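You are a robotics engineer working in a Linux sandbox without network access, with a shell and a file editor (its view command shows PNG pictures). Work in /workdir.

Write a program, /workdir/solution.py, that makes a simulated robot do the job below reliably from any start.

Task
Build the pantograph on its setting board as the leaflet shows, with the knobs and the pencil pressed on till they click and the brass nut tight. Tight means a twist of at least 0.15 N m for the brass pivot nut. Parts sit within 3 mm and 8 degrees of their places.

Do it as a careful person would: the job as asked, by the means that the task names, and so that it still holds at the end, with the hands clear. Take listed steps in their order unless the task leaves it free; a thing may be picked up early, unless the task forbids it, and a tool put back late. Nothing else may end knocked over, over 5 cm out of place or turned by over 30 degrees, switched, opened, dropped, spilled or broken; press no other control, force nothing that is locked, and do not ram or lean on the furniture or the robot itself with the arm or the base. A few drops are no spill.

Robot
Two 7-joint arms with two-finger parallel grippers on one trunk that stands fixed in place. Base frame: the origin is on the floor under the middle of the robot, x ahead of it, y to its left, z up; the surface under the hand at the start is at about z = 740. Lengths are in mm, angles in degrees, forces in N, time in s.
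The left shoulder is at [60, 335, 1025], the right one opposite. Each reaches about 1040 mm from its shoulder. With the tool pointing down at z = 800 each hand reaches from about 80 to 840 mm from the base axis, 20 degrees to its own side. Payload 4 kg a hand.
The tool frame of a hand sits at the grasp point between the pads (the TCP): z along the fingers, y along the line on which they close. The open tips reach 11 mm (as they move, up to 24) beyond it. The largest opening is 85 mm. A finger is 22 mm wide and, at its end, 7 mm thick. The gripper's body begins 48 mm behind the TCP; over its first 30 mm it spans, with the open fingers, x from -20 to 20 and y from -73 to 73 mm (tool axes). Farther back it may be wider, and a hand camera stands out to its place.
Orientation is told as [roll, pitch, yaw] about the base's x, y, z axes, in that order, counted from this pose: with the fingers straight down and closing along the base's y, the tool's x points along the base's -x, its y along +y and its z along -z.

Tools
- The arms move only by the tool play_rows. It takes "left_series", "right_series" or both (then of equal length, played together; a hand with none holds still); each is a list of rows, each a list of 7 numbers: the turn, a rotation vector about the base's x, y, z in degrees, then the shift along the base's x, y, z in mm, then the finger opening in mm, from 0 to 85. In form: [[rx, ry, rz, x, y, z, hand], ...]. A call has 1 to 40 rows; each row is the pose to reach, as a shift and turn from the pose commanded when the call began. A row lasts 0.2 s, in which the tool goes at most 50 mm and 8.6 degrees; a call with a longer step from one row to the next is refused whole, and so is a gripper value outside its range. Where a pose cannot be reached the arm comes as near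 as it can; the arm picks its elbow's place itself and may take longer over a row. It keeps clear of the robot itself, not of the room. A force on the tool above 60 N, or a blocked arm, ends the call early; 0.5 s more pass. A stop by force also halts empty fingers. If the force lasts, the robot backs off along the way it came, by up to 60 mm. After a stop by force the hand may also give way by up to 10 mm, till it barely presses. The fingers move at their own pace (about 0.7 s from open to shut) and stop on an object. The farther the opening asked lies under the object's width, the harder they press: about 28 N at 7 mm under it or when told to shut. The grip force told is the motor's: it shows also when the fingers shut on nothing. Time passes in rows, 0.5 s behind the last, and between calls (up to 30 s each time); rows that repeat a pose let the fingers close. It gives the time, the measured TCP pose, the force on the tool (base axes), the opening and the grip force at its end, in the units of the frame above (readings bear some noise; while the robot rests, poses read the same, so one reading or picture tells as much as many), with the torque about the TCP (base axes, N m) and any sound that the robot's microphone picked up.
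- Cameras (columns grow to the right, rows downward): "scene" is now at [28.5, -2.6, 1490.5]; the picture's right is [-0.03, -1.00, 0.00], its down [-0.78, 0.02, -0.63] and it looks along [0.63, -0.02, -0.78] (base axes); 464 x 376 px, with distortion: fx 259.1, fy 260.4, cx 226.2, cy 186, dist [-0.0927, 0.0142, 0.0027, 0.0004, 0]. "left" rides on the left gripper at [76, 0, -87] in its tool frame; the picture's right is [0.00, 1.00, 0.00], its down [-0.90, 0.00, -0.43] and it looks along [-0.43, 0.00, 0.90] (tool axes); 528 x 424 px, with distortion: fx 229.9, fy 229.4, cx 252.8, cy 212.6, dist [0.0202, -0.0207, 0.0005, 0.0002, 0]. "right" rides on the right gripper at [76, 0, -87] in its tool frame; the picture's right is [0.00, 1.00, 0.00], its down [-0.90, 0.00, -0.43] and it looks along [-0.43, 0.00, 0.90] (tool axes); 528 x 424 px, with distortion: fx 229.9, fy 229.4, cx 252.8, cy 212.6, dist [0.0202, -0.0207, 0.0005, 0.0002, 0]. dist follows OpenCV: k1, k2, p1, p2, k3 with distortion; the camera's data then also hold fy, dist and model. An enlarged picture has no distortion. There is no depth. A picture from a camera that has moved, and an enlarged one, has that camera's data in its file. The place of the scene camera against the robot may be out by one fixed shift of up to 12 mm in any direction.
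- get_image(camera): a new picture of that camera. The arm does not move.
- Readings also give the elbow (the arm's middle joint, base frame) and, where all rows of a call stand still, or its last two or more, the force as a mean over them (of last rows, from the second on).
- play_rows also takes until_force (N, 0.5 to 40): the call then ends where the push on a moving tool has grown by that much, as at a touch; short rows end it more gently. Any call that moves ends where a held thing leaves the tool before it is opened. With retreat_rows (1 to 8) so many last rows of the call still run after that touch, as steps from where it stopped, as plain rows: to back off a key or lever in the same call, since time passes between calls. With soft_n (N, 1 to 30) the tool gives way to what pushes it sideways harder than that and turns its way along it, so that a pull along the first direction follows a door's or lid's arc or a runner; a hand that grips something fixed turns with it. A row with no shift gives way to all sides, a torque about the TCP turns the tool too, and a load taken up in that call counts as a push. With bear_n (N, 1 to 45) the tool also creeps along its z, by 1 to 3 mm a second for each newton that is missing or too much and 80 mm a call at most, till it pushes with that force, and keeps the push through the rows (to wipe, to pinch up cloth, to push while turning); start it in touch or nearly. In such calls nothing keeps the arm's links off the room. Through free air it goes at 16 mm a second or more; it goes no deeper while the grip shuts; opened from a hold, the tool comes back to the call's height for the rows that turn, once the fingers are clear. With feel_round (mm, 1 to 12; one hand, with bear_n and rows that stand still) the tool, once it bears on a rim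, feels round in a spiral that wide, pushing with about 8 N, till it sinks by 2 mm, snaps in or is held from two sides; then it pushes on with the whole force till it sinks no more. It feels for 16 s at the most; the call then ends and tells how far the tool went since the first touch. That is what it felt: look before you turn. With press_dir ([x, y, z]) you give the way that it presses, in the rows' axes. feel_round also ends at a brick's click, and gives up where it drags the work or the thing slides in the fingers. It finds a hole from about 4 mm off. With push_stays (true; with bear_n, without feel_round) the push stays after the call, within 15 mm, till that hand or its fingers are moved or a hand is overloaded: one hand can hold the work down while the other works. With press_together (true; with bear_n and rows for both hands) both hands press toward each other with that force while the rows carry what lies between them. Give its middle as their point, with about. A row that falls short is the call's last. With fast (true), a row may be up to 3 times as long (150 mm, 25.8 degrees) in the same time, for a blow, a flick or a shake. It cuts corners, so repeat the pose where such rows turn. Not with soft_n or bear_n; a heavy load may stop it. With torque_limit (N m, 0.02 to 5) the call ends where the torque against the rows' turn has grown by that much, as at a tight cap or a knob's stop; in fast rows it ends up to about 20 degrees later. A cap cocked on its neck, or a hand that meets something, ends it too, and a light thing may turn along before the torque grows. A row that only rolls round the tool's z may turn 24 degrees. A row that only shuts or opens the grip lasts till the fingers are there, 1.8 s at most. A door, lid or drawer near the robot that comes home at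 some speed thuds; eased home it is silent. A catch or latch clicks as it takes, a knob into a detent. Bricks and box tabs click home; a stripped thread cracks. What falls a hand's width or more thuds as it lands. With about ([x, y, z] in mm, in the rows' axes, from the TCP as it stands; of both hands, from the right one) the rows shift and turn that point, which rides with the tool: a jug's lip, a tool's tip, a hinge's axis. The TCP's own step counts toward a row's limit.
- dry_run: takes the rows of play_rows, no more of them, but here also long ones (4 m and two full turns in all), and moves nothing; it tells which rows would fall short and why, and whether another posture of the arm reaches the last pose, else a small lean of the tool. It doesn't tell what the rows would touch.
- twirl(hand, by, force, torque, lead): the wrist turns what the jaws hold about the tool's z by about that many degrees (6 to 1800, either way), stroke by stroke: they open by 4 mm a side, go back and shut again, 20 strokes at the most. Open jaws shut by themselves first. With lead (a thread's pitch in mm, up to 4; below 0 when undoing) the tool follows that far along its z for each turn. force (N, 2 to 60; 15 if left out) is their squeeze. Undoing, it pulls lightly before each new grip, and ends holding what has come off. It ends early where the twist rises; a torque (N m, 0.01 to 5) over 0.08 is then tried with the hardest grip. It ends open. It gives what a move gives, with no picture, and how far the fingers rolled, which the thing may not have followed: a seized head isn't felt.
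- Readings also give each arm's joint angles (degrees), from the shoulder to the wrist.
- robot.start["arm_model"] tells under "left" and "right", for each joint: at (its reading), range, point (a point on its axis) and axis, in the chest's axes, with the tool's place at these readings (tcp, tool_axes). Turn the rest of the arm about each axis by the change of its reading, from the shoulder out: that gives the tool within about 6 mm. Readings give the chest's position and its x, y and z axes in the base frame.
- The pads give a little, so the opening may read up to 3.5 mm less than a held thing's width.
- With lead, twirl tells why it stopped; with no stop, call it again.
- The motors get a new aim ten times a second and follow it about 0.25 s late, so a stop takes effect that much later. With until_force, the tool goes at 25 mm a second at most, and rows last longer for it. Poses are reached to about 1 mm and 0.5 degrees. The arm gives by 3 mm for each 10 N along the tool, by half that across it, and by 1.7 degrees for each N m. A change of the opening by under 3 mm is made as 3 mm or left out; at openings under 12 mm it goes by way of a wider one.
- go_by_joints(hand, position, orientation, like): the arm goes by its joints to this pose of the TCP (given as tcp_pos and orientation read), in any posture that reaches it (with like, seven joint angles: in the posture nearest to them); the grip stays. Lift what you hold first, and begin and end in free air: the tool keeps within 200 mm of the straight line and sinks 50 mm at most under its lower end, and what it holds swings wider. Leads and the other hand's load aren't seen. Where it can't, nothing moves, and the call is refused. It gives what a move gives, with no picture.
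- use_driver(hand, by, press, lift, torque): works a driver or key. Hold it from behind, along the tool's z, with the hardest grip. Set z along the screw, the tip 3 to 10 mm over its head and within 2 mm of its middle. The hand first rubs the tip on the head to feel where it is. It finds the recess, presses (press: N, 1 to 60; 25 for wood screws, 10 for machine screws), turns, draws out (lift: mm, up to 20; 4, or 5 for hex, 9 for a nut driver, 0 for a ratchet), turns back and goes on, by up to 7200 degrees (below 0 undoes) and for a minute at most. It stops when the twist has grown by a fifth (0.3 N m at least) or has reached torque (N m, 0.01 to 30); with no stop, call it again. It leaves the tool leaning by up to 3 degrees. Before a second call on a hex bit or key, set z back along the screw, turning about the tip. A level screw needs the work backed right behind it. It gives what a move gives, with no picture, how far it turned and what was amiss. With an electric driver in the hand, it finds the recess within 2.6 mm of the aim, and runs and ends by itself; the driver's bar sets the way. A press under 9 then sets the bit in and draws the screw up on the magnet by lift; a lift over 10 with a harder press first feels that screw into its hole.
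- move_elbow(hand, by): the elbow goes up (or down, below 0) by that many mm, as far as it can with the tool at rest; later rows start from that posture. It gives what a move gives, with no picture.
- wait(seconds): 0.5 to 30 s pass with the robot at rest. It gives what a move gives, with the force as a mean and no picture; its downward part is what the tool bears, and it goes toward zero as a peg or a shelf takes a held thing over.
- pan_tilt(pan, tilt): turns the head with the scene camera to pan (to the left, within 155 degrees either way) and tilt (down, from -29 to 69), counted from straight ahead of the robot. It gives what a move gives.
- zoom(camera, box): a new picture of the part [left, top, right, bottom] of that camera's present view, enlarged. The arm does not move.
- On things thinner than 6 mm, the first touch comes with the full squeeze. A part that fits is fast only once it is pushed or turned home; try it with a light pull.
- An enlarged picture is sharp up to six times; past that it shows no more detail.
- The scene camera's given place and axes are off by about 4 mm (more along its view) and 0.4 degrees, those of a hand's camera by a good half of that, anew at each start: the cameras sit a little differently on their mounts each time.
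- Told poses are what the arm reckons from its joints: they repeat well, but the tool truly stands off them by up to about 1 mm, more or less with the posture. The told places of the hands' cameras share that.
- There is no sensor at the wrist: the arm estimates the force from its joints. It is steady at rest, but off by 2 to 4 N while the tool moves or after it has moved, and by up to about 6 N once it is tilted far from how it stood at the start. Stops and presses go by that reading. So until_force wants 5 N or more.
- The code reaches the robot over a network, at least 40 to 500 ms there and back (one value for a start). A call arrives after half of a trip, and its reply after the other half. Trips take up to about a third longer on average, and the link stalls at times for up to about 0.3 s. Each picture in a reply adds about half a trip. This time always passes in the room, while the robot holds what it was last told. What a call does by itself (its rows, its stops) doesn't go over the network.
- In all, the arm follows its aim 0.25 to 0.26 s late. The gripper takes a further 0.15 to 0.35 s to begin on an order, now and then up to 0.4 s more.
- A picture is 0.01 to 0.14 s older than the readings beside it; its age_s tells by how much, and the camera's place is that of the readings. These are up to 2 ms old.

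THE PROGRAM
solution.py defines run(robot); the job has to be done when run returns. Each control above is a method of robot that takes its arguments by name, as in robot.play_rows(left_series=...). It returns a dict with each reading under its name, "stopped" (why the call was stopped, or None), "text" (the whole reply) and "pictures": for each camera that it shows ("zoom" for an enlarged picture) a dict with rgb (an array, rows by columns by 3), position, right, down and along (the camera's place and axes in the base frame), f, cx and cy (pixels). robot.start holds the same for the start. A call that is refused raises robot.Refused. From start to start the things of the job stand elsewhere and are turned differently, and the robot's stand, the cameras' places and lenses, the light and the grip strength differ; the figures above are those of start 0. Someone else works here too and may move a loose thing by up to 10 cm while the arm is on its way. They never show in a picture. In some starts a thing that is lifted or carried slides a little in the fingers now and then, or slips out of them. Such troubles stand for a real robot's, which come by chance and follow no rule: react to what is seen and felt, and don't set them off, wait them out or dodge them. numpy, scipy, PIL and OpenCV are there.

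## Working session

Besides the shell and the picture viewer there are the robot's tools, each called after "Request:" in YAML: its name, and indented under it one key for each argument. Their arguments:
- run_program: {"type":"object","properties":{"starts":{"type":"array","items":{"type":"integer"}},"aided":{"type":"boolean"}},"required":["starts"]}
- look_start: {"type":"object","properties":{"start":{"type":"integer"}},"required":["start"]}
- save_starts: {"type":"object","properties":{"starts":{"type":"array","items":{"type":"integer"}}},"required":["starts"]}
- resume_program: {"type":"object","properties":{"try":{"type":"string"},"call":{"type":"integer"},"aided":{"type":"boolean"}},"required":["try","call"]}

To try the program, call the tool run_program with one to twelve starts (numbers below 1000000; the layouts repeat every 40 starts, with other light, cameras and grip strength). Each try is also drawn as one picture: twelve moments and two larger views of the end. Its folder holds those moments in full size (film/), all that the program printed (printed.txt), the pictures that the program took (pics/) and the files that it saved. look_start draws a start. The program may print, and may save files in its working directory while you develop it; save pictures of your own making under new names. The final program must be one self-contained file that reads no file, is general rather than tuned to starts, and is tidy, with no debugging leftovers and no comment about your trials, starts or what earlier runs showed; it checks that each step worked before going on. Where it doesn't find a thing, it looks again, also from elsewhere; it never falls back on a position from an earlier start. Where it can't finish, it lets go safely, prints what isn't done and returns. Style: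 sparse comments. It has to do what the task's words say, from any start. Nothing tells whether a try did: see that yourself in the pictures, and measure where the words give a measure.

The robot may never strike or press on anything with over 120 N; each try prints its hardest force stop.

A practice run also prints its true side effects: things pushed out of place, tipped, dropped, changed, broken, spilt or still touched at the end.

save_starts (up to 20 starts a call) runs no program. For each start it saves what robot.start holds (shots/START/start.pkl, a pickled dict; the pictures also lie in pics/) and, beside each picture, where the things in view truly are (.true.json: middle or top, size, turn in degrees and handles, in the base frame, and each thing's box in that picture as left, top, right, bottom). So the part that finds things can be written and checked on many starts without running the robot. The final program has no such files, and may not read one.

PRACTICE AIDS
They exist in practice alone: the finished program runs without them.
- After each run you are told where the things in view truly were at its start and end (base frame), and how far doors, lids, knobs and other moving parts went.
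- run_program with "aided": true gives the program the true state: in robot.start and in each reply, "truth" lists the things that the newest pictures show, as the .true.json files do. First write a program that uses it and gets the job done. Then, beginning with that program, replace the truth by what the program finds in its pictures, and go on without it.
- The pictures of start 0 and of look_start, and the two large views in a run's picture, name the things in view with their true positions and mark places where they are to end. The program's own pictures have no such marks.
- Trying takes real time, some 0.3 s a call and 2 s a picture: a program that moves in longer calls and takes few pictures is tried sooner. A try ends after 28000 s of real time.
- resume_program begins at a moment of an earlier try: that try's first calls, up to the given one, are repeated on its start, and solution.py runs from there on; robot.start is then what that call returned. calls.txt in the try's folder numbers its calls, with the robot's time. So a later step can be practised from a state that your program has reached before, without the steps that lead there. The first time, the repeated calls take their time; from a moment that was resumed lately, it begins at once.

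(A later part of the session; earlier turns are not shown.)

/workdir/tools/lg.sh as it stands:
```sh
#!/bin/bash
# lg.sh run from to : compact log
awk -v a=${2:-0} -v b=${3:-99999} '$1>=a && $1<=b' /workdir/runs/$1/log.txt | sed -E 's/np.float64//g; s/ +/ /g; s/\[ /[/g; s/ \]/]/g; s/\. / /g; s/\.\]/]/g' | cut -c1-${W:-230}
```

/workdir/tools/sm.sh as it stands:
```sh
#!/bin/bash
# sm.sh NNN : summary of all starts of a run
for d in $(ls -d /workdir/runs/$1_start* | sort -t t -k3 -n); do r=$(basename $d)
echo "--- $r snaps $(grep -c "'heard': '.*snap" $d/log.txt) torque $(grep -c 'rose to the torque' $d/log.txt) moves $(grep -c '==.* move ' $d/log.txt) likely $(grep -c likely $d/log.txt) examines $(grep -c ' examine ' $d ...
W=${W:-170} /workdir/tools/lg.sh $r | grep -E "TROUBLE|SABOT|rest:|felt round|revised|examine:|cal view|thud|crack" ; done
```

Request:
run_program:
  starts: [80,81,82,83,84,85,86,87,88,89,90,91]

```text
start 80: the program ran to its end; ended at 792 s after 380 calls; force stops 0; side effects: none; picture: runs/026_start80/film.png
truly, at the start (base frame, mm): white glide middle [704.0, 358.0, 776.0], turned -150.0 degrees; white glide middle [773.0, 310.0, 776.0], turned -28.0 degrees; red tracer middle [532.0, 371.0, 764.0], turned 73.0 degrees; white glide middle [488.0, 371.0, 764.0], turned -18.0 degrees; plain long bar middle [620.0, 165.0, 764.0], turned -180.0 degrees; short bar middle [620.0, 230.0, 764.0], turned -180.0 degrees; pencil bar middle [620.0, -285.0, 770.0], turned -180.0 degrees; short bar middle [620.0, -350.0, 764.0], turned -180.0 degrees; pivot knob middle [453.0, -373.0, 747.0], turned 131.0 degrees; pivot knob middle [538.0, -459.0, 759.0], turned -115.0 degrees; pivot knob middle [788.0, -456.0, 747.0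], turned 61.0 degrees; pivot knob middle [521.0, -354.0, 759.0], turned 135.0 degrees; brass pivot nut middle [495.0, -169.0, 759.0], turned 80.0 degrees; collared pencil middle [745.0, -360.0, 801.0], turned -90.0 degrees; setting board middle [645.0, -60.0, 776.0], turned -90.0 degrees; pantograph parts board middle [620.0, -60.0, 774.0], turned -90.0 degrees
truly, at the end (base frame, mm): white glide middle [661.0, -129.0, 783.0], turned 159.0 degrees; white glide middle [746.0, -59.0, 783.0], turned -29.0 degrees; red tracer middle [576.0, -59.0, 783.0], turned 33.0 degrees; white glide middle [661.0, 11.0, 783.0], turned -48.0 degrees; plain long bar middle [661.0, 11.0, 788.0], turned 141.0 degrees; short bar middle [619.0, -24.0, 796.0], turned 39.0 degrees; pencil bar middle [661.0, -129.0, 802.0], turned -140.0 degrees; short bar middle [619.0, -94.0, 788.0], turned 141.0 degrees; pivot knob middle [661.0, -129.0, 807.0], turned 100.0 degrees; pivot knob middle [661.0, 11.0, 807.0], turned -71.0 degrees; pivot knob middle [576.0, -59.0, 807.0], turned 86.0 degrees; pivot knob middle [746.0, -59.0, 807.0], turned 106.0 degrees; brass pivot nut middle [576.0, 81.0, 799.0], turned 68.0 degrees; collared pencil middle [576.0, -199.0, 806.0], turned -58.0 degrees

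start 81: the program ran to its end; ended at 812 s after 386 calls; force stops 0; side effects: none; picture: runs/026_start81/film.png
truly, at the start (base frame, mm): white glide middle [832.0, 422.0, 751.0], turned -89.0 degrees; white glide middle [488.0, 155.0, 776.0], turned -86.0 degrees; red tracer middle [520.0, 320.0, 776.0], turned 180.0 degrees; white glide middle [710.0, 415.0, 781.0], turned -90.0 degrees; plain long bar middle [620.0, 265.0, 764.0], turned -180.0 degrees; short bar middle [620.0, 330.0, 764.0], turned -180.0 degrees; pencil bar middle [620.0, -185.0, 770.0], turned -180.0 degrees; short bar middle [620.0, -250.0, 764.0], turned -180.0 degrees; pivot knob middle [507.0, -300.0, 759.0], turned 38.0 degrees; pivot knob middle [726.0, -376.0, 759.0], turned -43.0 degrees; pivot knob middle [647.0, -373.0, 759.0], turned 120.0 degrees; pivot knob middle [765.0, -364.0, 759.0], turned -152.0 degrees; brass pivot nut middle [785.0, -316.0, 750.0], turned 117.0 degrees; collared pencil middle [745.0, -260.0, 801.0], turned -90.0 degrees; setting board middle [645.0, 40.0, 776.0], turned -90.0 degrees; pantograph parts board middle [620.0, 40.0, 774.0], turned -90.0 degrees
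truly, at the end (base frame, mm): white glide middle [661.0, -29.0, 783.0], turned 145.0 degrees; white glide middle [661.0, 111.0, 783.0], turned -86.0 degrees; red tracer middle [576.0, 41.0, 783.0], turned 147.0 degrees; white glide middle [746.0, 41.0, 783.0], turned -121.0 degrees; plain long bar middle [661.0, 111.0, 788.0], turned 140.0 degrees; short bar middle [618.0, 6.0, 788.0], turned 140.0 degrees; pencil bar middle [661.0, -29.0, 802.0], turned -141.0 degrees; short bar middle [618.0, 76.0, 796.0], turned -141.0 degrees; pivot knob middle [661.0, -29.0, 807.0], turned 54.0 degrees; pivot knob middle [661.0, 111.0, 807.0], turned -14.0 degrees; pivot knob middle [576.0, 41.0, 807.0], turned 164.0 degrees; pivot knob middle [746.0, 41.0, 807.0], turned -137.0 degrees; brass pivot nut middle [576.0, 181.0, 799.0], turned 167.0 degrees; collared pencil middle [576.0, -99.0, 806.0], turned -90.0 degrees

start 82: the program ran to its end; ended at 1095 s after 547 calls; force stops 0; side effects: none; picture: runs/026_start82/film.png
truly, at the start (base frame, mm): white glide middle [783.0, 421.0, 764.0], turned -96.0 degrees; white glide middle [673.0, 466.0, 751.0], turned 175.0 degrees; red tracer middle [486.0, 120.0, 776.0], turned -150.0 degrees; white glide middle [738.0, 402.0, 776.0], turned -9.0 degrees; plain long bar middle [620.0, 215.0, 764.0], turned -180.0 degrees; short bar middle [620.0, 280.0, 764.0], turned -180.0 degrees; pencil bar middle [620.0, -235.0, 770.0], turned -180.0 degrees; short bar middle [620.0, -300.0, 764.0], turned -180.0 degrees; pivot knob middle [476.0, -111.0, 759.0], turned 17.0 degrees; pivot knob middle [490.0, -289.0, 759.0], turned -39.0 degrees; pivot knob middle [737.0, -366.0, 759.0], turned -136.0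 degrees; pivot knob middle [584.0, -476.0, 747.0], turned -75.0 degrees; brass pivot nut middle [475.0, -445.0, 753.0], turned -10.0 degrees; collared pencil middle [745.0, -310.0, 801.0], turned -90.0 degrees; pantograph parts board middle [620.0, -10.0, 774.0], turned -90.0 degrees; setting board middle [645.0, -10.0, 776.0], turned -90.0 degrees
truly, at the end (base frame, mm): white glide middle [661.0, -79.0, 783.0], turned -124.0 degrees; red tracer middle [576.0, -10.0, 783.0], turned -166.0 degrees; plain long bar middle [661.0, 60.0, 788.0], turned 141.0 degrees; short bar middle [618.0, 25.0, 796.0], turned -141.0 degrees; pencil bar middle [661.0, -79.0, 802.0], turned -140.0 degrees; short bar middle [618.0, -44.0, 788.0], turned 141.0 degrees; pivot knob middle [660.0, 60.0, 807.0], turned 47.0 degrees; pivot knob middle [661.0, -79.0, 807.0], turned -26.0 degrees; pivot knob middle [745.0, -9.0, 807.0], turned -138.0 degrees; pivot knob middle [576.0, -10.0, 807.0], turned -1.0 degrees; brass pivot nut middle [575.0, 130.0, 799.0], turned -157.0 degrees; collared pencil middle [576.0, -149.0, 806.0], turned -91.0 degrees

start 83: the program ran to its end; ended at 809 s after 385 calls; force stops 0; side effects: none; picture: runs/026_start83/film.png
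truly, at the start (base frame, mm): white glide middle [457.0, 498.0, 776.0], turned -72.0 degrees; white glide middle [460.0, 396.0, 776.0], turned -32.0 degrees; red tracer middle [421.0, 230.0, 776.0], turned -128.0 degrees; white glide middle [582.0, 547.0, 751.0], turned 1.0 degrees; plain long bar middle [570.0, 315.0, 764.0], turned -180.0 degrees; short bar middle [570.0, 380.0, 764.0], turned 180.0 degrees; pencil bar middle [570.0, -135.0, 770.0], turned -180.0 degrees; short bar middle [570.0, -200.0, 764.0], turned -180.0 degrees; pivot knob middle [403.0, -241.0, 747.0], turned -74.0 degrees; pivot knob middle [696.0, -296.0, 759.0], turned -23.0 degrees; pivot knob middle [587.0, -315.0, 759.0], turned -43.0 degrees; pivot knob middle [653.0, -369.0, 747.0], turned -30.0 degrees; brass pivot nut middle [419.0, 4.0, 759.0], turned 96.0 degrees; collared pencil middle [695.0, -210.0, 801.0], turned -90.0 degrees; setting board middle [595.0, 90.0, 776.0], turned -90.0 degrees; pantograph parts board middle [570.0, 90.0, 774.0], turned -90.0 degrees
truly, at the end (base frame, mm): white glide middle [610.0, 160.0, 783.0], turned -148.0 degrees; white glide middle [695.0, 90.0, 783.0], turned -59.0 degrees; red tracer middle [525.0, 90.0, 783.0], turned -128.0 degrees; white glide middle [610.0, 20.0, 783.0], turned -102.0 degrees; plain long bar middle [610.0, 160.0, 788.0], turned 141.0 degrees; short bar middle [568.0, 55.0, 788.0], turned 140.0 degrees; pencil bar middle [611.0, 20.0, 802.0], turned -141.0 degrees; short bar middle [568.0, 126.0, 796.0], turned -141.0 degrees; pivot knob middle [610.0, 20.0, 807.0], turned -29.0 degrees; pivot knob middle [610.0, 160.0, 807.0], turned 11.0 degrees; pivot knob middle [695.0, 90.0, 807.0], turned 36.0 degrees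; pivot knob middle [525.0, 90.0, 807.0], turned -1.0 degrees; brass pivot nut middle [526.0, 230.0, 799.0], turned 101.0 degrees; collared pencil middle [525.0, -49.0, 806.0], turned -59.0 degrees

start 84: the program ran to its end; ended at 862 s after 394 calls; force stops 0; side effects: none; picture: runs/026_start84/film.png
truly, at the start (base frame, mm): white glide middle [591.0, 416.0, 751.0], turned 177.0 degrees; white glide middle [783.0, 330.0, 751.0], turned -72.0 degrees; red tracer middle [468.0, 256.0, 776.0], turned -3.0 degrees; white glide middle [549.0, 387.0, 751.0], turned 174.0 degrees; plain long bar middle [570.0, 165.0, 764.0], turned -180.0 degrees; short bar middle [570.0, 230.0, 764.0], turned -180.0 degrees; pencil bar middle [570.0, -285.0, 770.0], turned -180.0 degrees; short bar middle [570.0, -350.0, 764.0], turned -180.0 degrees; pivot knob middle [695.0, -490.0, 747.0], turned -153.0 degrees; pivot knob middle [404.0, -328.0, 747.0], turned 53.0 degrees; pivot knob middle [470.0, -403.0, 759.0], turned -114.0 degrees; brass pivot nut middle [580.0, -493.0, 747.0], turned -108.0 degrees; collared pencil middle [695.0, -360.0, 801.0], turned -90.0 degrees; setting board middle [595.0, -60.0, 776.0], turned -90.0 degrees; pantograph parts board middle [570.0, -60.0, 774.0], turned -90.0 degrees
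truly, at the end (base frame, mm): white glide middle [696.0, -59.0, 783.0], turned 48.0 degrees; white glide middle [611.0, -129.0, 783.0], turned -155.0 degrees; red tracer middle [526.0, -59.0, 783.0], turned -34.0 degrees; white glide middle [611.0, 11.0, 783.0], turned -170.0 degrees; plain long bar middle [611.0, 11.0, 788.0], turned 141.0 degrees; short bar middle [569.0, -94.0, 788.0], turned 140.0 degrees; pencil bar middle [611.0, -128.0, 802.0], turned -141.0 degrees; short bar middle [569.0, -23.0, 796.0], turned -141.0 degrees; pivot knob middle [526.0, -59.0, 807.0], turned -18.0 degrees; pivot knob middle [611.0, -129.0, 807.0], turned 112.0 degrees; pivot knob middle [611.0, 11.0, 807.0], turned -69.0 degrees; pivot knob middle [696.0, -59.0, 807.0], turned 11.0 degrees; brass pivot nut middle [526.0, 81.0, 799.0], turned 4.0 degrees; collared pencil middle [526.0, -198.0, 806.0], turned -60.0 degrees

start 85: the program ran to its end; ended at 752 s after 359 calls; force stops 0; side effects: none; picture: runs/026_start85/film.png
truly, at the start (base frame, mm): white glide middle [446.0, 325.0, 776.0], turned 111.0 degrees; white glide middle [469.0, 215.0, 776.0], turned -4.0 degrees; red tracer middle [705.0, 372.0, 764.0], turned -61.0 degrees; white glide middle [420.0, 371.0, 764.0], turned 131.0 degrees; plain long bar middle [570.0, 165.0, 764.0], turned -180.0 degrees; short bar middle [570.0, 230.0, 764.0], turned -180.0 degrees; pencil bar middle [570.0, -285.0, 770.0], turned -180.0 degrees; short bar middle [570.0, -350.0, 764.0], turned -180.0 degrees; pivot knob middle [402.0, -395.0, 747.0], turned 63.0 degrees; pivot knob middle [465.0, -318.0, 759.0], turned 177.0 degrees; pivot knob middle [442.0, -355.0, 759.0], turned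 91.0 degrees; pivot knob middle [700.0, -415.0, 759.0], turned -151.0 degrees; brass pivot nut middle [419.0, -452.0, 759.0], turned -175.0 degrees; collared pencil middle [695.0, -360.0, 801.0], turned -90.0 degrees; setting board middle [595.0, -60.0, 776.0], turned -90.0 degrees; pantograph parts board middle [570.0, -60.0, 774.0], turned -90.0 degrees
truly, at the end (base frame, mm): white glide middle [611.0, 11.0, 783.0], turned 80.0 degrees; white glide middle [695.0, -58.0, 783.0], turned 39.0 degrees; red tracer middle [526.0, -58.0, 783.0], turned -118.0 degrees; white glide middle [611.0, -129.0, 783.0], turned -55.0 degrees; plain long bar middle [611.0, 11.0, 788.0], turned 140.0 degrees; short bar middle [568.0, -93.0, 788.0], turned 141.0 degrees; pencil bar middle [611.0, -129.0, 802.0], turned -140.0 degrees; short bar middle [569.0, -23.0, 796.0], turned -141.0 degrees; pivot knob middle [526.0, -58.0, 807.0], turned 98.0 degrees; pivot knob middle [695.0, -58.0, 807.0], turned -169.0 degrees; pivot knob middle [611.0, -129.0, 807.0], turned 116.0 degrees; pivot knob middle [611.0, 11.0, 807.0], turned -168.0 degrees; brass pivot nut middle [525.0, 81.0, 799.0], turned -123.0 degrees; collared pencil middle [527.0, -200.0, 806.0], turned -62.0 degrees

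start 86: the program ran to its end; ended at 887 s after 429 calls; force stops 0; side effects: none; picture: runs/026_start86/film.png
truly, at the start (base frame, mm): white glide middle [575.0, 372.0, 764.0], turned -16.0 degrees; white glide middle [493.0, 248.0, 776.0], turned -30.0 degrees; red tracer middle [473.0, 331.0, 776.0], turned 9.0 degrees; white glide middle [728.0, 416.0, 751.0], turned 180.0 degrees; plain long bar middle [620.0, 165.0, 764.0], turned -180.0 degrees; short bar middle [620.0, 230.0, 764.0], turned 180.0 degrees; pencil bar middle [620.0, -285.0, 770.0], turned -180.0 degrees; short bar middle [620.0, -350.0, 764.0], turned 180.0 degrees; pivot knob middle [490.0, -344.0, 759.0], turned 179.0 degrees; pivot knob middle [468.0, -294.0, 759.0], turned 107.0 degrees; pivot knob middle [659.0, -518.0, 747.0], turned 166.0 degrees; pivot knob middle [616.0, -435.0, 759.0], turned -110.0 degrees; brass pivot nut middle [557.0, -393.0, 759.0], turned -37.0 degrees; collared pencil middle [745.0, -360.0, 801.0], turned -90.0 degrees; setting board middle [645.0, -60.0, 776.0], turned -90.0 degrees; pantograph parts board middle [620.0, -60.0, 774.0], turned -90.0 degrees
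truly, at the end (base frame, mm): white glide middle [660.0, 10.0, 783.0], turned -43.0 degrees; white glide middle [746.0, -60.0, 783.0], turned -60.0 degrees; red tracer middle [575.0, -60.0, 783.0], turned -20.0 degrees; white glide middle [660.0, -130.0, 783.0], turned 160.0 degrees; plain long bar middle [661.0, 10.0, 788.0], turned 141.0 degrees; short bar middle [618.0, -24.0, 796.0], turned -141.0 degrees; pencil bar middle [660.0, -130.0, 802.0], turned -141.0 degrees; short bar middle [618.0, -94.0, 788.0], turned 140.0 degrees; pivot knob middle [660.0, 10.0, 807.0], turned -136.0 degrees; pivot knob middle [746.0, -60.0, 807.0], turned 44.0 degrees; pivot knob middle [575.0, -60.0, 807.0], turned 88.0 degrees; pivot knob middle [660.0, -130.0, 807.0], turned -126.0 degrees; brass pivot nut middle [575.0, 80.0, 799.0], turned -18.0 degrees; collared pencil middle [575.0, -200.0, 806.0], turned -45.0 degrees

start 87: the program ran to its end; ended at 884 s after 418 calls; force stops 0; side effects: none; picture: runs/026_start87/film.png
truly, at the start (base frame, mm): white glide middle [861.0, 353.0, 751.0], turned 88.0 degrees; white glide middle [468.0, 231.0, 776.0], turned 121.0 degrees; red tracer middle [542.0, 353.0, 776.0], turned -86.0 degrees; white glide middle [533.0, 274.0, 776.0], turned 145.0 degrees; plain long bar middle [620.0, 165.0, 764.0], turned -180.0 degrees; short bar middle [620.0, 230.0, 764.0], turned -180.0 degrees; pencil bar middle [620.0, -285.0, 770.0], turned -180.0 degrees; short bar middle [620.0, -350.0, 764.0], turned -180.0 degrees; pivot knob middle [640.0, -498.0, 749.0], turned -166.0 degrees; pivot knob middle [514.0, -405.0, 759.0], turned 2.0 degrees; pivot knob middle [484.0, -461.0, 759.0], turned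 -57.0 degrees; pivot knob middle [787.0, -491.0, 747.0], turned -22.0 degrees; brass pivot nut middle [452.0, -340.0, 753.0], turned -88.0 degrees; collared pencil middle [745.0, -360.0, 801.0], turned -90.0 degrees; setting board middle [645.0, -60.0, 776.0], turned -90.0 degrees; pantograph parts board middle [620.0, -60.0, 774.0], turned -90.0 degrees
truly, at the end (base frame, mm): white glide middle [661.0, -129.0, 783.0], turned -49.0 degrees; white glide middle [746.0, -59.0, 783.0], turned 64.0 degrees; red tracer middle [576.0, -59.0, 783.0], turned -56.0 degrees; white glide middle [661.0, 11.0, 783.0], turned 10.0 degrees; plain long bar middle [661.0, 11.0, 788.0], turned 141.0 degrees; short bar middle [619.0, -24.0, 796.0], turned -141.0 degrees; pencil bar middle [661.0, -129.0, 802.0], turned -141.0 degrees; short bar middle [619.0, -94.0, 788.0], turned 140.0 degrees; pivot knob middle [576.0, -59.0, 807.0], turned -146.0 degrees; pivot knob middle [661.0, 11.0, 807.0], turned 47.0 degrees; pivot knob middle [661.0, -129.0, 807.0], turned -13.0 degrees; pivot knob middle [746.0, -59.0, 807.0], turned 38.0 degrees; brass pivot nut middle [575.0, 80.0, 799.0], turned -21.0 degrees; collared pencil middle [576.0, -199.0, 806.0], turned -46.0 degrees

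start 88: the program ran to its end; ended at 1052 s after 487 calls; force stops 0; side effects: none; picture: runs/026_start88/film.png
truly, at the start (base frame, mm): white glide middle [672.0, 354.0, 776.0], turned 142.0 degrees; white glide middle [502.0, 81.0, 764.0], turned -96.0 degrees; red tracer middle [554.0, 260.0, 776.0], turned -81.0 degrees; white glide middle [738.0, 372.0, 764.0], turned -57.0 degrees; plain long bar middle [670.0, 165.0, 764.0], turned -180.0 degrees; short bar middle [670.0, 230.0, 764.0], turned -180.0 degrees; pencil bar middle [670.0, -285.0, 770.0], turned -180.0 degrees; short bar middle [670.0, -350.0, 764.0], turned -180.0 degrees; pivot knob middle [788.0, -457.0, 759.0], turned -21.0 degrees; pivot knob middle [554.0, -477.0, 759.0], turned 132.0 degrees; pivot knob middle [576.0, -394.0, 759.0], turned 117.0 degrees; pivot knob middle [476.0, -451.0, 747.0], turned 13.0 degrees; brass pivot nut middle [535.0, -194.0, 759.0], turned 71.0 degrees; collared pencil middle [795.0, -360.0, 801.0], turned -90.0 degrees; pantograph parts board middle [670.0, -60.0, 774.0], turned -90.0 degrees; setting board middle [695.0, -60.0, 776.0], turned -90.0 degrees
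truly, at the end (base frame, mm): white glide middle [711.0, -129.0, 783.0], turned 146.0 degrees; white glide middle [796.0, -59.0, 783.0], turned -151.0 degrees; red tracer middle [626.0, -59.0, 783.0], turned -104.0 degrees; white glide middle [711.0, 11.0, 783.0], turned -79.0 degrees; plain long bar middle [711.0, 11.0, 788.0], turned 141.0 degrees; short bar middle [669.0, -23.0, 796.0], turned -141.0 degrees; pencil bar middle [711.0, -129.0, 802.0], turned -140.0 degrees; short bar middle [669.0, -94.0, 788.0], turned 140.0 degrees; pivot knob middle [711.0, -129.0, 807.0], turned -22.0 degrees; pivot knob middle [711.0, 11.0, 807.0], turned 117.0 degrees; pivot knob middle [796.0, -59.0, 807.0], turned 94.0 degrees; pivot knob middle [626.0, -59.0, 807.0], turned 56.0 degrees; brass pivot nut middle [626.0, 81.0, 799.0], turned 55.0 degrees; collared pencil middle [627.0, -200.0, 806.0], turned -76.0 degrees

start 89: the program ran to its end; ended at 836 s after 424 calls; force stops 0; side effects: none; picture: runs/026_start89/film.png
truly, at the start (base frame, mm): white glide middle [467.0, 109.0, 776.0], turned 136.0 degrees; white glide middle [516.0, 310.0, 776.0], turned 12.0 degrees; red tracer middle [765.0, 455.0, 776.0], turned 162.0 degrees; white glide middle [501.0, 362.0, 776.0], turned -91.0 degrees; plain long bar middle [620.0, 265.0, 764.0], turned -180.0 degrees; short bar middle [620.0, 330.0, 764.0], turned -180.0 degrees; pencil bar middle [620.0, -185.0, 770.0], turned -180.0 degrees; short bar middle [620.0, -250.0, 764.0], turned -180.0 degrees; pivot knob middle [774.0, -345.0, 759.0], turned -30.0 degrees; pivot knob middle [724.0, -317.0, 759.0], turned 118.0 degrees; pivot knob middle [430.0, -316.0, 747.0], turned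 92.0 degrees; pivot knob middle [519.0, -264.0, 759.0], turned 60.0 degrees; brass pivot nut middle [577.0, -378.0, 759.0], turned 162.0 degrees; collared pencil middle [745.0, -260.0, 801.0], turned -90.0 degrees; pantograph parts board middle [620.0, 40.0, 774.0], turned -90.0 degrees; setting board middle [645.0, 40.0, 776.0], turned -90.0 degrees
truly, at the end (base frame, mm): white glide middle [660.0, -30.0, 783.0], turned 103.0 degrees; white glide middle [745.0, 41.0, 783.0], turned 44.0 degrees; red tracer middle [576.0, 40.0, 783.0], turned -42.0 degrees; white glide middle [660.0, 111.0, 783.0], turned -122.0 degrees; plain long bar middle [661.0, 110.0, 788.0], turned 141.0 degrees; short bar middle [619.0, 6.0, 788.0], turned 140.0 degrees; pencil bar middle [661.0, -30.0, 802.0], turned -140.0 degrees; short bar middle [618.0, 76.0, 796.0], turned -141.0 degrees; pivot knob middle [745.0, 41.0, 807.0], turned -14.0 degrees; pivot knob middle [660.0, 111.0, 807.0], turned 148.0 degrees; pivot knob middle [576.0, 40.0, 807.0], turned 79.0 degrees; pivot knob middle [660.0, -30.0, 807.0], turned 74.0 degrees; brass pivot nut middle [575.0, 180.0, 799.0], turned -131.0 degrees; collared pencil middle [576.0, -100.0, 806.0], turned -74.0 degrees

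start 90: the program ran to its end; ended at 1071 s after 451 calls; force stops 0; side effects: none; picture: runs/026_start90/film.png
truly, at the start (base frame, mm): white glide middle [635.0, 371.0, 764.0], turned 60.0 degrees; white glide middle [591.0, 340.0, 780.0], turned 101.0 degrees; red tracer middle [777.0, 307.0, 751.0], turned 84.0 degrees; white glide middle [442.0, 340.0, 776.0], turned -129.0 degrees; plain long bar middle [570.0, 165.0, 764.0], turned -180.0 degrees; short bar middle [570.0, 230.0, 764.0], turned -180.0 degrees; pencil bar middle [570.0, -285.0, 770.0], turned -180.0 degrees; short bar middle [570.0, -350.0, 764.0], turned -180.0 degrees; pivot knob middle [591.0, -429.0, 759.0], turned 158.0 degrees; pivot knob middle [433.0, -495.0, 749.0], turned 177.0 degrees; pivot knob middle [577.0, -471.0, 759.0], turned -174.0 degrees; pivot knob middle [707.0, -428.0, 759.0], turned -155.0 degrees; brass pivot nut middle [453.0, -383.0, 759.0], turned 146.0 degrees; collared pencil middle [695.0, -360.0, 801.0], turned -90.0 degrees; setting board middle [595.0, -60.0, 776.0], turned -90.0 degrees; pantograph parts board middle [570.0, -60.0, 774.0], turned -90.0 degrees
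truly, at the end (base frame, mm): white glide middle [696.0, -59.0, 783.0], turned 59.0 degrees; white glide middle [611.0, -129.0, 783.0], turned 27.0 degrees; red tracer middle [526.0, -59.0, 783.0], turned -168.0 degrees; white glide middle [611.0, 11.0, 783.0], turned -173.0 degrees; plain long bar middle [612.0, 11.0, 788.0], turned 141.0 degrees; short bar middle [569.0, -94.0, 788.0], turned 140.0 degrees; pencil bar middle [612.0, -129.0, 802.0], turned -140.0 degrees; short bar middle [569.0, -23.0, 796.0], turned -141.0 degrees; pivot knob middle [696.0, -59.0, 807.0], turned 168.0 degrees; pivot knob middle [526.0, -59.0, 807.0], turned 6.0 degrees; pivot knob middle [611.0, 11.0, 807.0], turned -84.0 degrees; pivot knob middle [611.0, -129.0, 807.0], turned -170.0 degrees; brass pivot nut middle [526.0, 81.0, 799.0], turned 162.0 degrees; collared pencil middle [527.0, -199.0, 806.0], turned -60.0 degrees

start 91: the program ran to its end; ended at 959 s after 444 calls; force stops 0; side effects: none; picture: runs/026_start91/film.png
truly, at the start (base frame, mm): white glide middle [406.0, 252.0, 753.0], turned 49.0 degrees; white glide middle [428.0, 320.0, 776.0], turned 145.0 degrees; red tracer middle [614.0, 371.0, 753.0], turned 156.0 degrees; white glide middle [693.0, 347.0, 776.0], turned 97.0 degrees; plain long bar middle [570.0, 165.0, 764.0], turned -180.0 degrees; short bar middle [570.0, 230.0, 764.0], turned -180.0 degrees; pencil bar middle [570.0, -285.0, 770.0], turned -180.0 degrees; short bar middle [570.0, -350.0, 764.0], turned -180.0 degrees; pivot knob middle [566.0, -492.0, 747.0], turned 38.0 degrees; pivot knob middle [611.0, -510.0, 747.0], turned 163.0 degrees; pivot knob middle [455.0, -345.0, 759.0], turned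 24.0 degrees; pivot knob middle [401.0, -479.0, 747.0], turned 125.0 degrees; brass pivot nut middle [578.0, -427.0, 759.0], turned -126.0 degrees; collared pencil middle [695.0, -360.0, 801.0], turned -90.0 degrees; setting board middle [595.0, -60.0, 776.0], turned -90.0 degrees; pantograph parts board middle [570.0, -60.0, 774.0], turned -90.0 degrees
truly, at the end (base frame, mm): white glide middle [610.0, -129.0, 783.0], turned 25.0 degrees; white glide middle [611.0, 11.0, 783.0], turned 113.0 degrees; red tracer middle [526.0, -59.0, 783.0], turned -56.0 degrees; white glide middle [695.0, -59.0, 783.0], turned 76.0 degrees; plain long bar middle [611.0, 11.0, 788.0], turned 140.0 degrees; short bar middle [568.0, -94.0, 788.0], turned 140.0 degrees; pencil bar middle [610.0, -129.0, 802.0], turned -140.0 degrees; short bar middle [569.0, -23.0, 796.0], turned -141.0 degrees; pivot knob middle [610.0, -129.0, 807.0], turned 158.0 degrees; pivot knob middle [526.0, -59.0, 807.0], turned 26.0 degrees; pivot knob middle [695.0, -59.0, 807.0], turned 53.0 degrees; pivot knob middle [611.0, 11.0, 807.0], turned 169.0 degrees; brass pivot nut middle [526.0, 81.0, 799.0], turned -161.0 degrees; collared pencil middle [526.0, -199.0, 806.0], turned -60.0 degrees
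```

```bash
cd /workdir && tools/sm.sh 026; grep -c "No click\|Not done\|Stopped" runs/026_*/printed.txt
```

```text
--- 026_start80 snaps 5 torque 2 moves 0 likely 14 examines 17 
 420.5 #263 TROUBLE the knob has moved
--- 026_start81 snaps 5 torque 2 moves 2 likely 13 examines 16 
--- 026_start82 snaps 5 torque 2 moves 7 likely 14 examines 26 
 195.1 #107 TROUBLE the left arm was stopped: stopped in row 5 (left hand): the held thing left the tool; the commanded pose is now the measured one
 309.7 #181 TROUBLE the left arm was stopped: stopped in row 6 (left hand): the held thing left the tool; the commanded pose is now the measured one
 429.3 #254 TROUBLE the left arm was stopped: stopped in row 8 (left hand): the held thing left the tool; the commanded pose is now the measured one
--- 026_start83 snaps 5 torque 2 moves 2 likely 13 examines 17 
--- 026_start84 snaps 5 torque 2 moves 2 likely 14 examines 19 
 253.8 #130 TROUBLE the white glide has moved
--- 026_start85 snaps 5 torque 2 moves 0 likely 13 examines 14 
--- 026_start86 snaps 5 torque 2 moves 3 likely 14 examines 20 
 399.8 #236 TROUBLE the right arm was stopped: stopped in row 11 (right hand): the held thing left the tool; the commanded pose is now the measured one
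--- 026_start87 snaps 5 torque 2 moves 4 likely 13 examines 18 
--- 026_start88 snaps 5 torque 2 moves 2 likely 16 examines 26 
 376.5 #211 TROUBLE the right arm was stopped: stopped in row 6 (right hand): the held thing left the tool; the commanded pose is now the measured one
 435.0 #240 TROUBLE the right arm was stopped: stopped in row 6 (right hand): the held thing left the tool; the commanded pose is now the measured one
 498.2 #270 TROUBLE the right arm was stopped: stopped in row 8 (right hand): the held thing left the tool; the commanded pose is now the measured one
 699.0 #387 TROUBLE the right arm was stopped: stopped in row 23 (right hand): the held thing left the tool; the commanded pose is now the measured one
--- 026_start89 snaps 5 torque 2 moves 3 likely 13 examines 19 
 250.2 #150 TROUBLE the left arm was stopped: stopped in row 5 (left hand): the held thing left the tool; the commanded pose is now the measured one
--- 026_start90 snaps 5 torque 2 moves 2 likely 20 examines 26 
 353.7 #162 TROUBLE the white glide has moved
--- 026_start91 snaps 5 torque 2 moves 4 likely 14 examines 21 
 211.9 #106 TROUBLE the left arm was stopped: stopped in row 9 (left hand): the held thing left the tool; the commanded pose is now the measured one
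runs/026_start80/printed.txt:0
runs/026_start81/printed.txt:0
runs/026_start82/printed.txt:0
runs/026_start83/printed.txt:0
runs/026_start84/printed.txt:0
runs/026_start85/printed.txt:0
runs/026_start86/printed.txt:0
runs/026_start87/printed.txt:0
runs/026_start88/printed.txt:0
runs/026_start89/printed.txt:0
runs/026_start90/printed.txt:0
runs/026_start91/printed.txt:0
```

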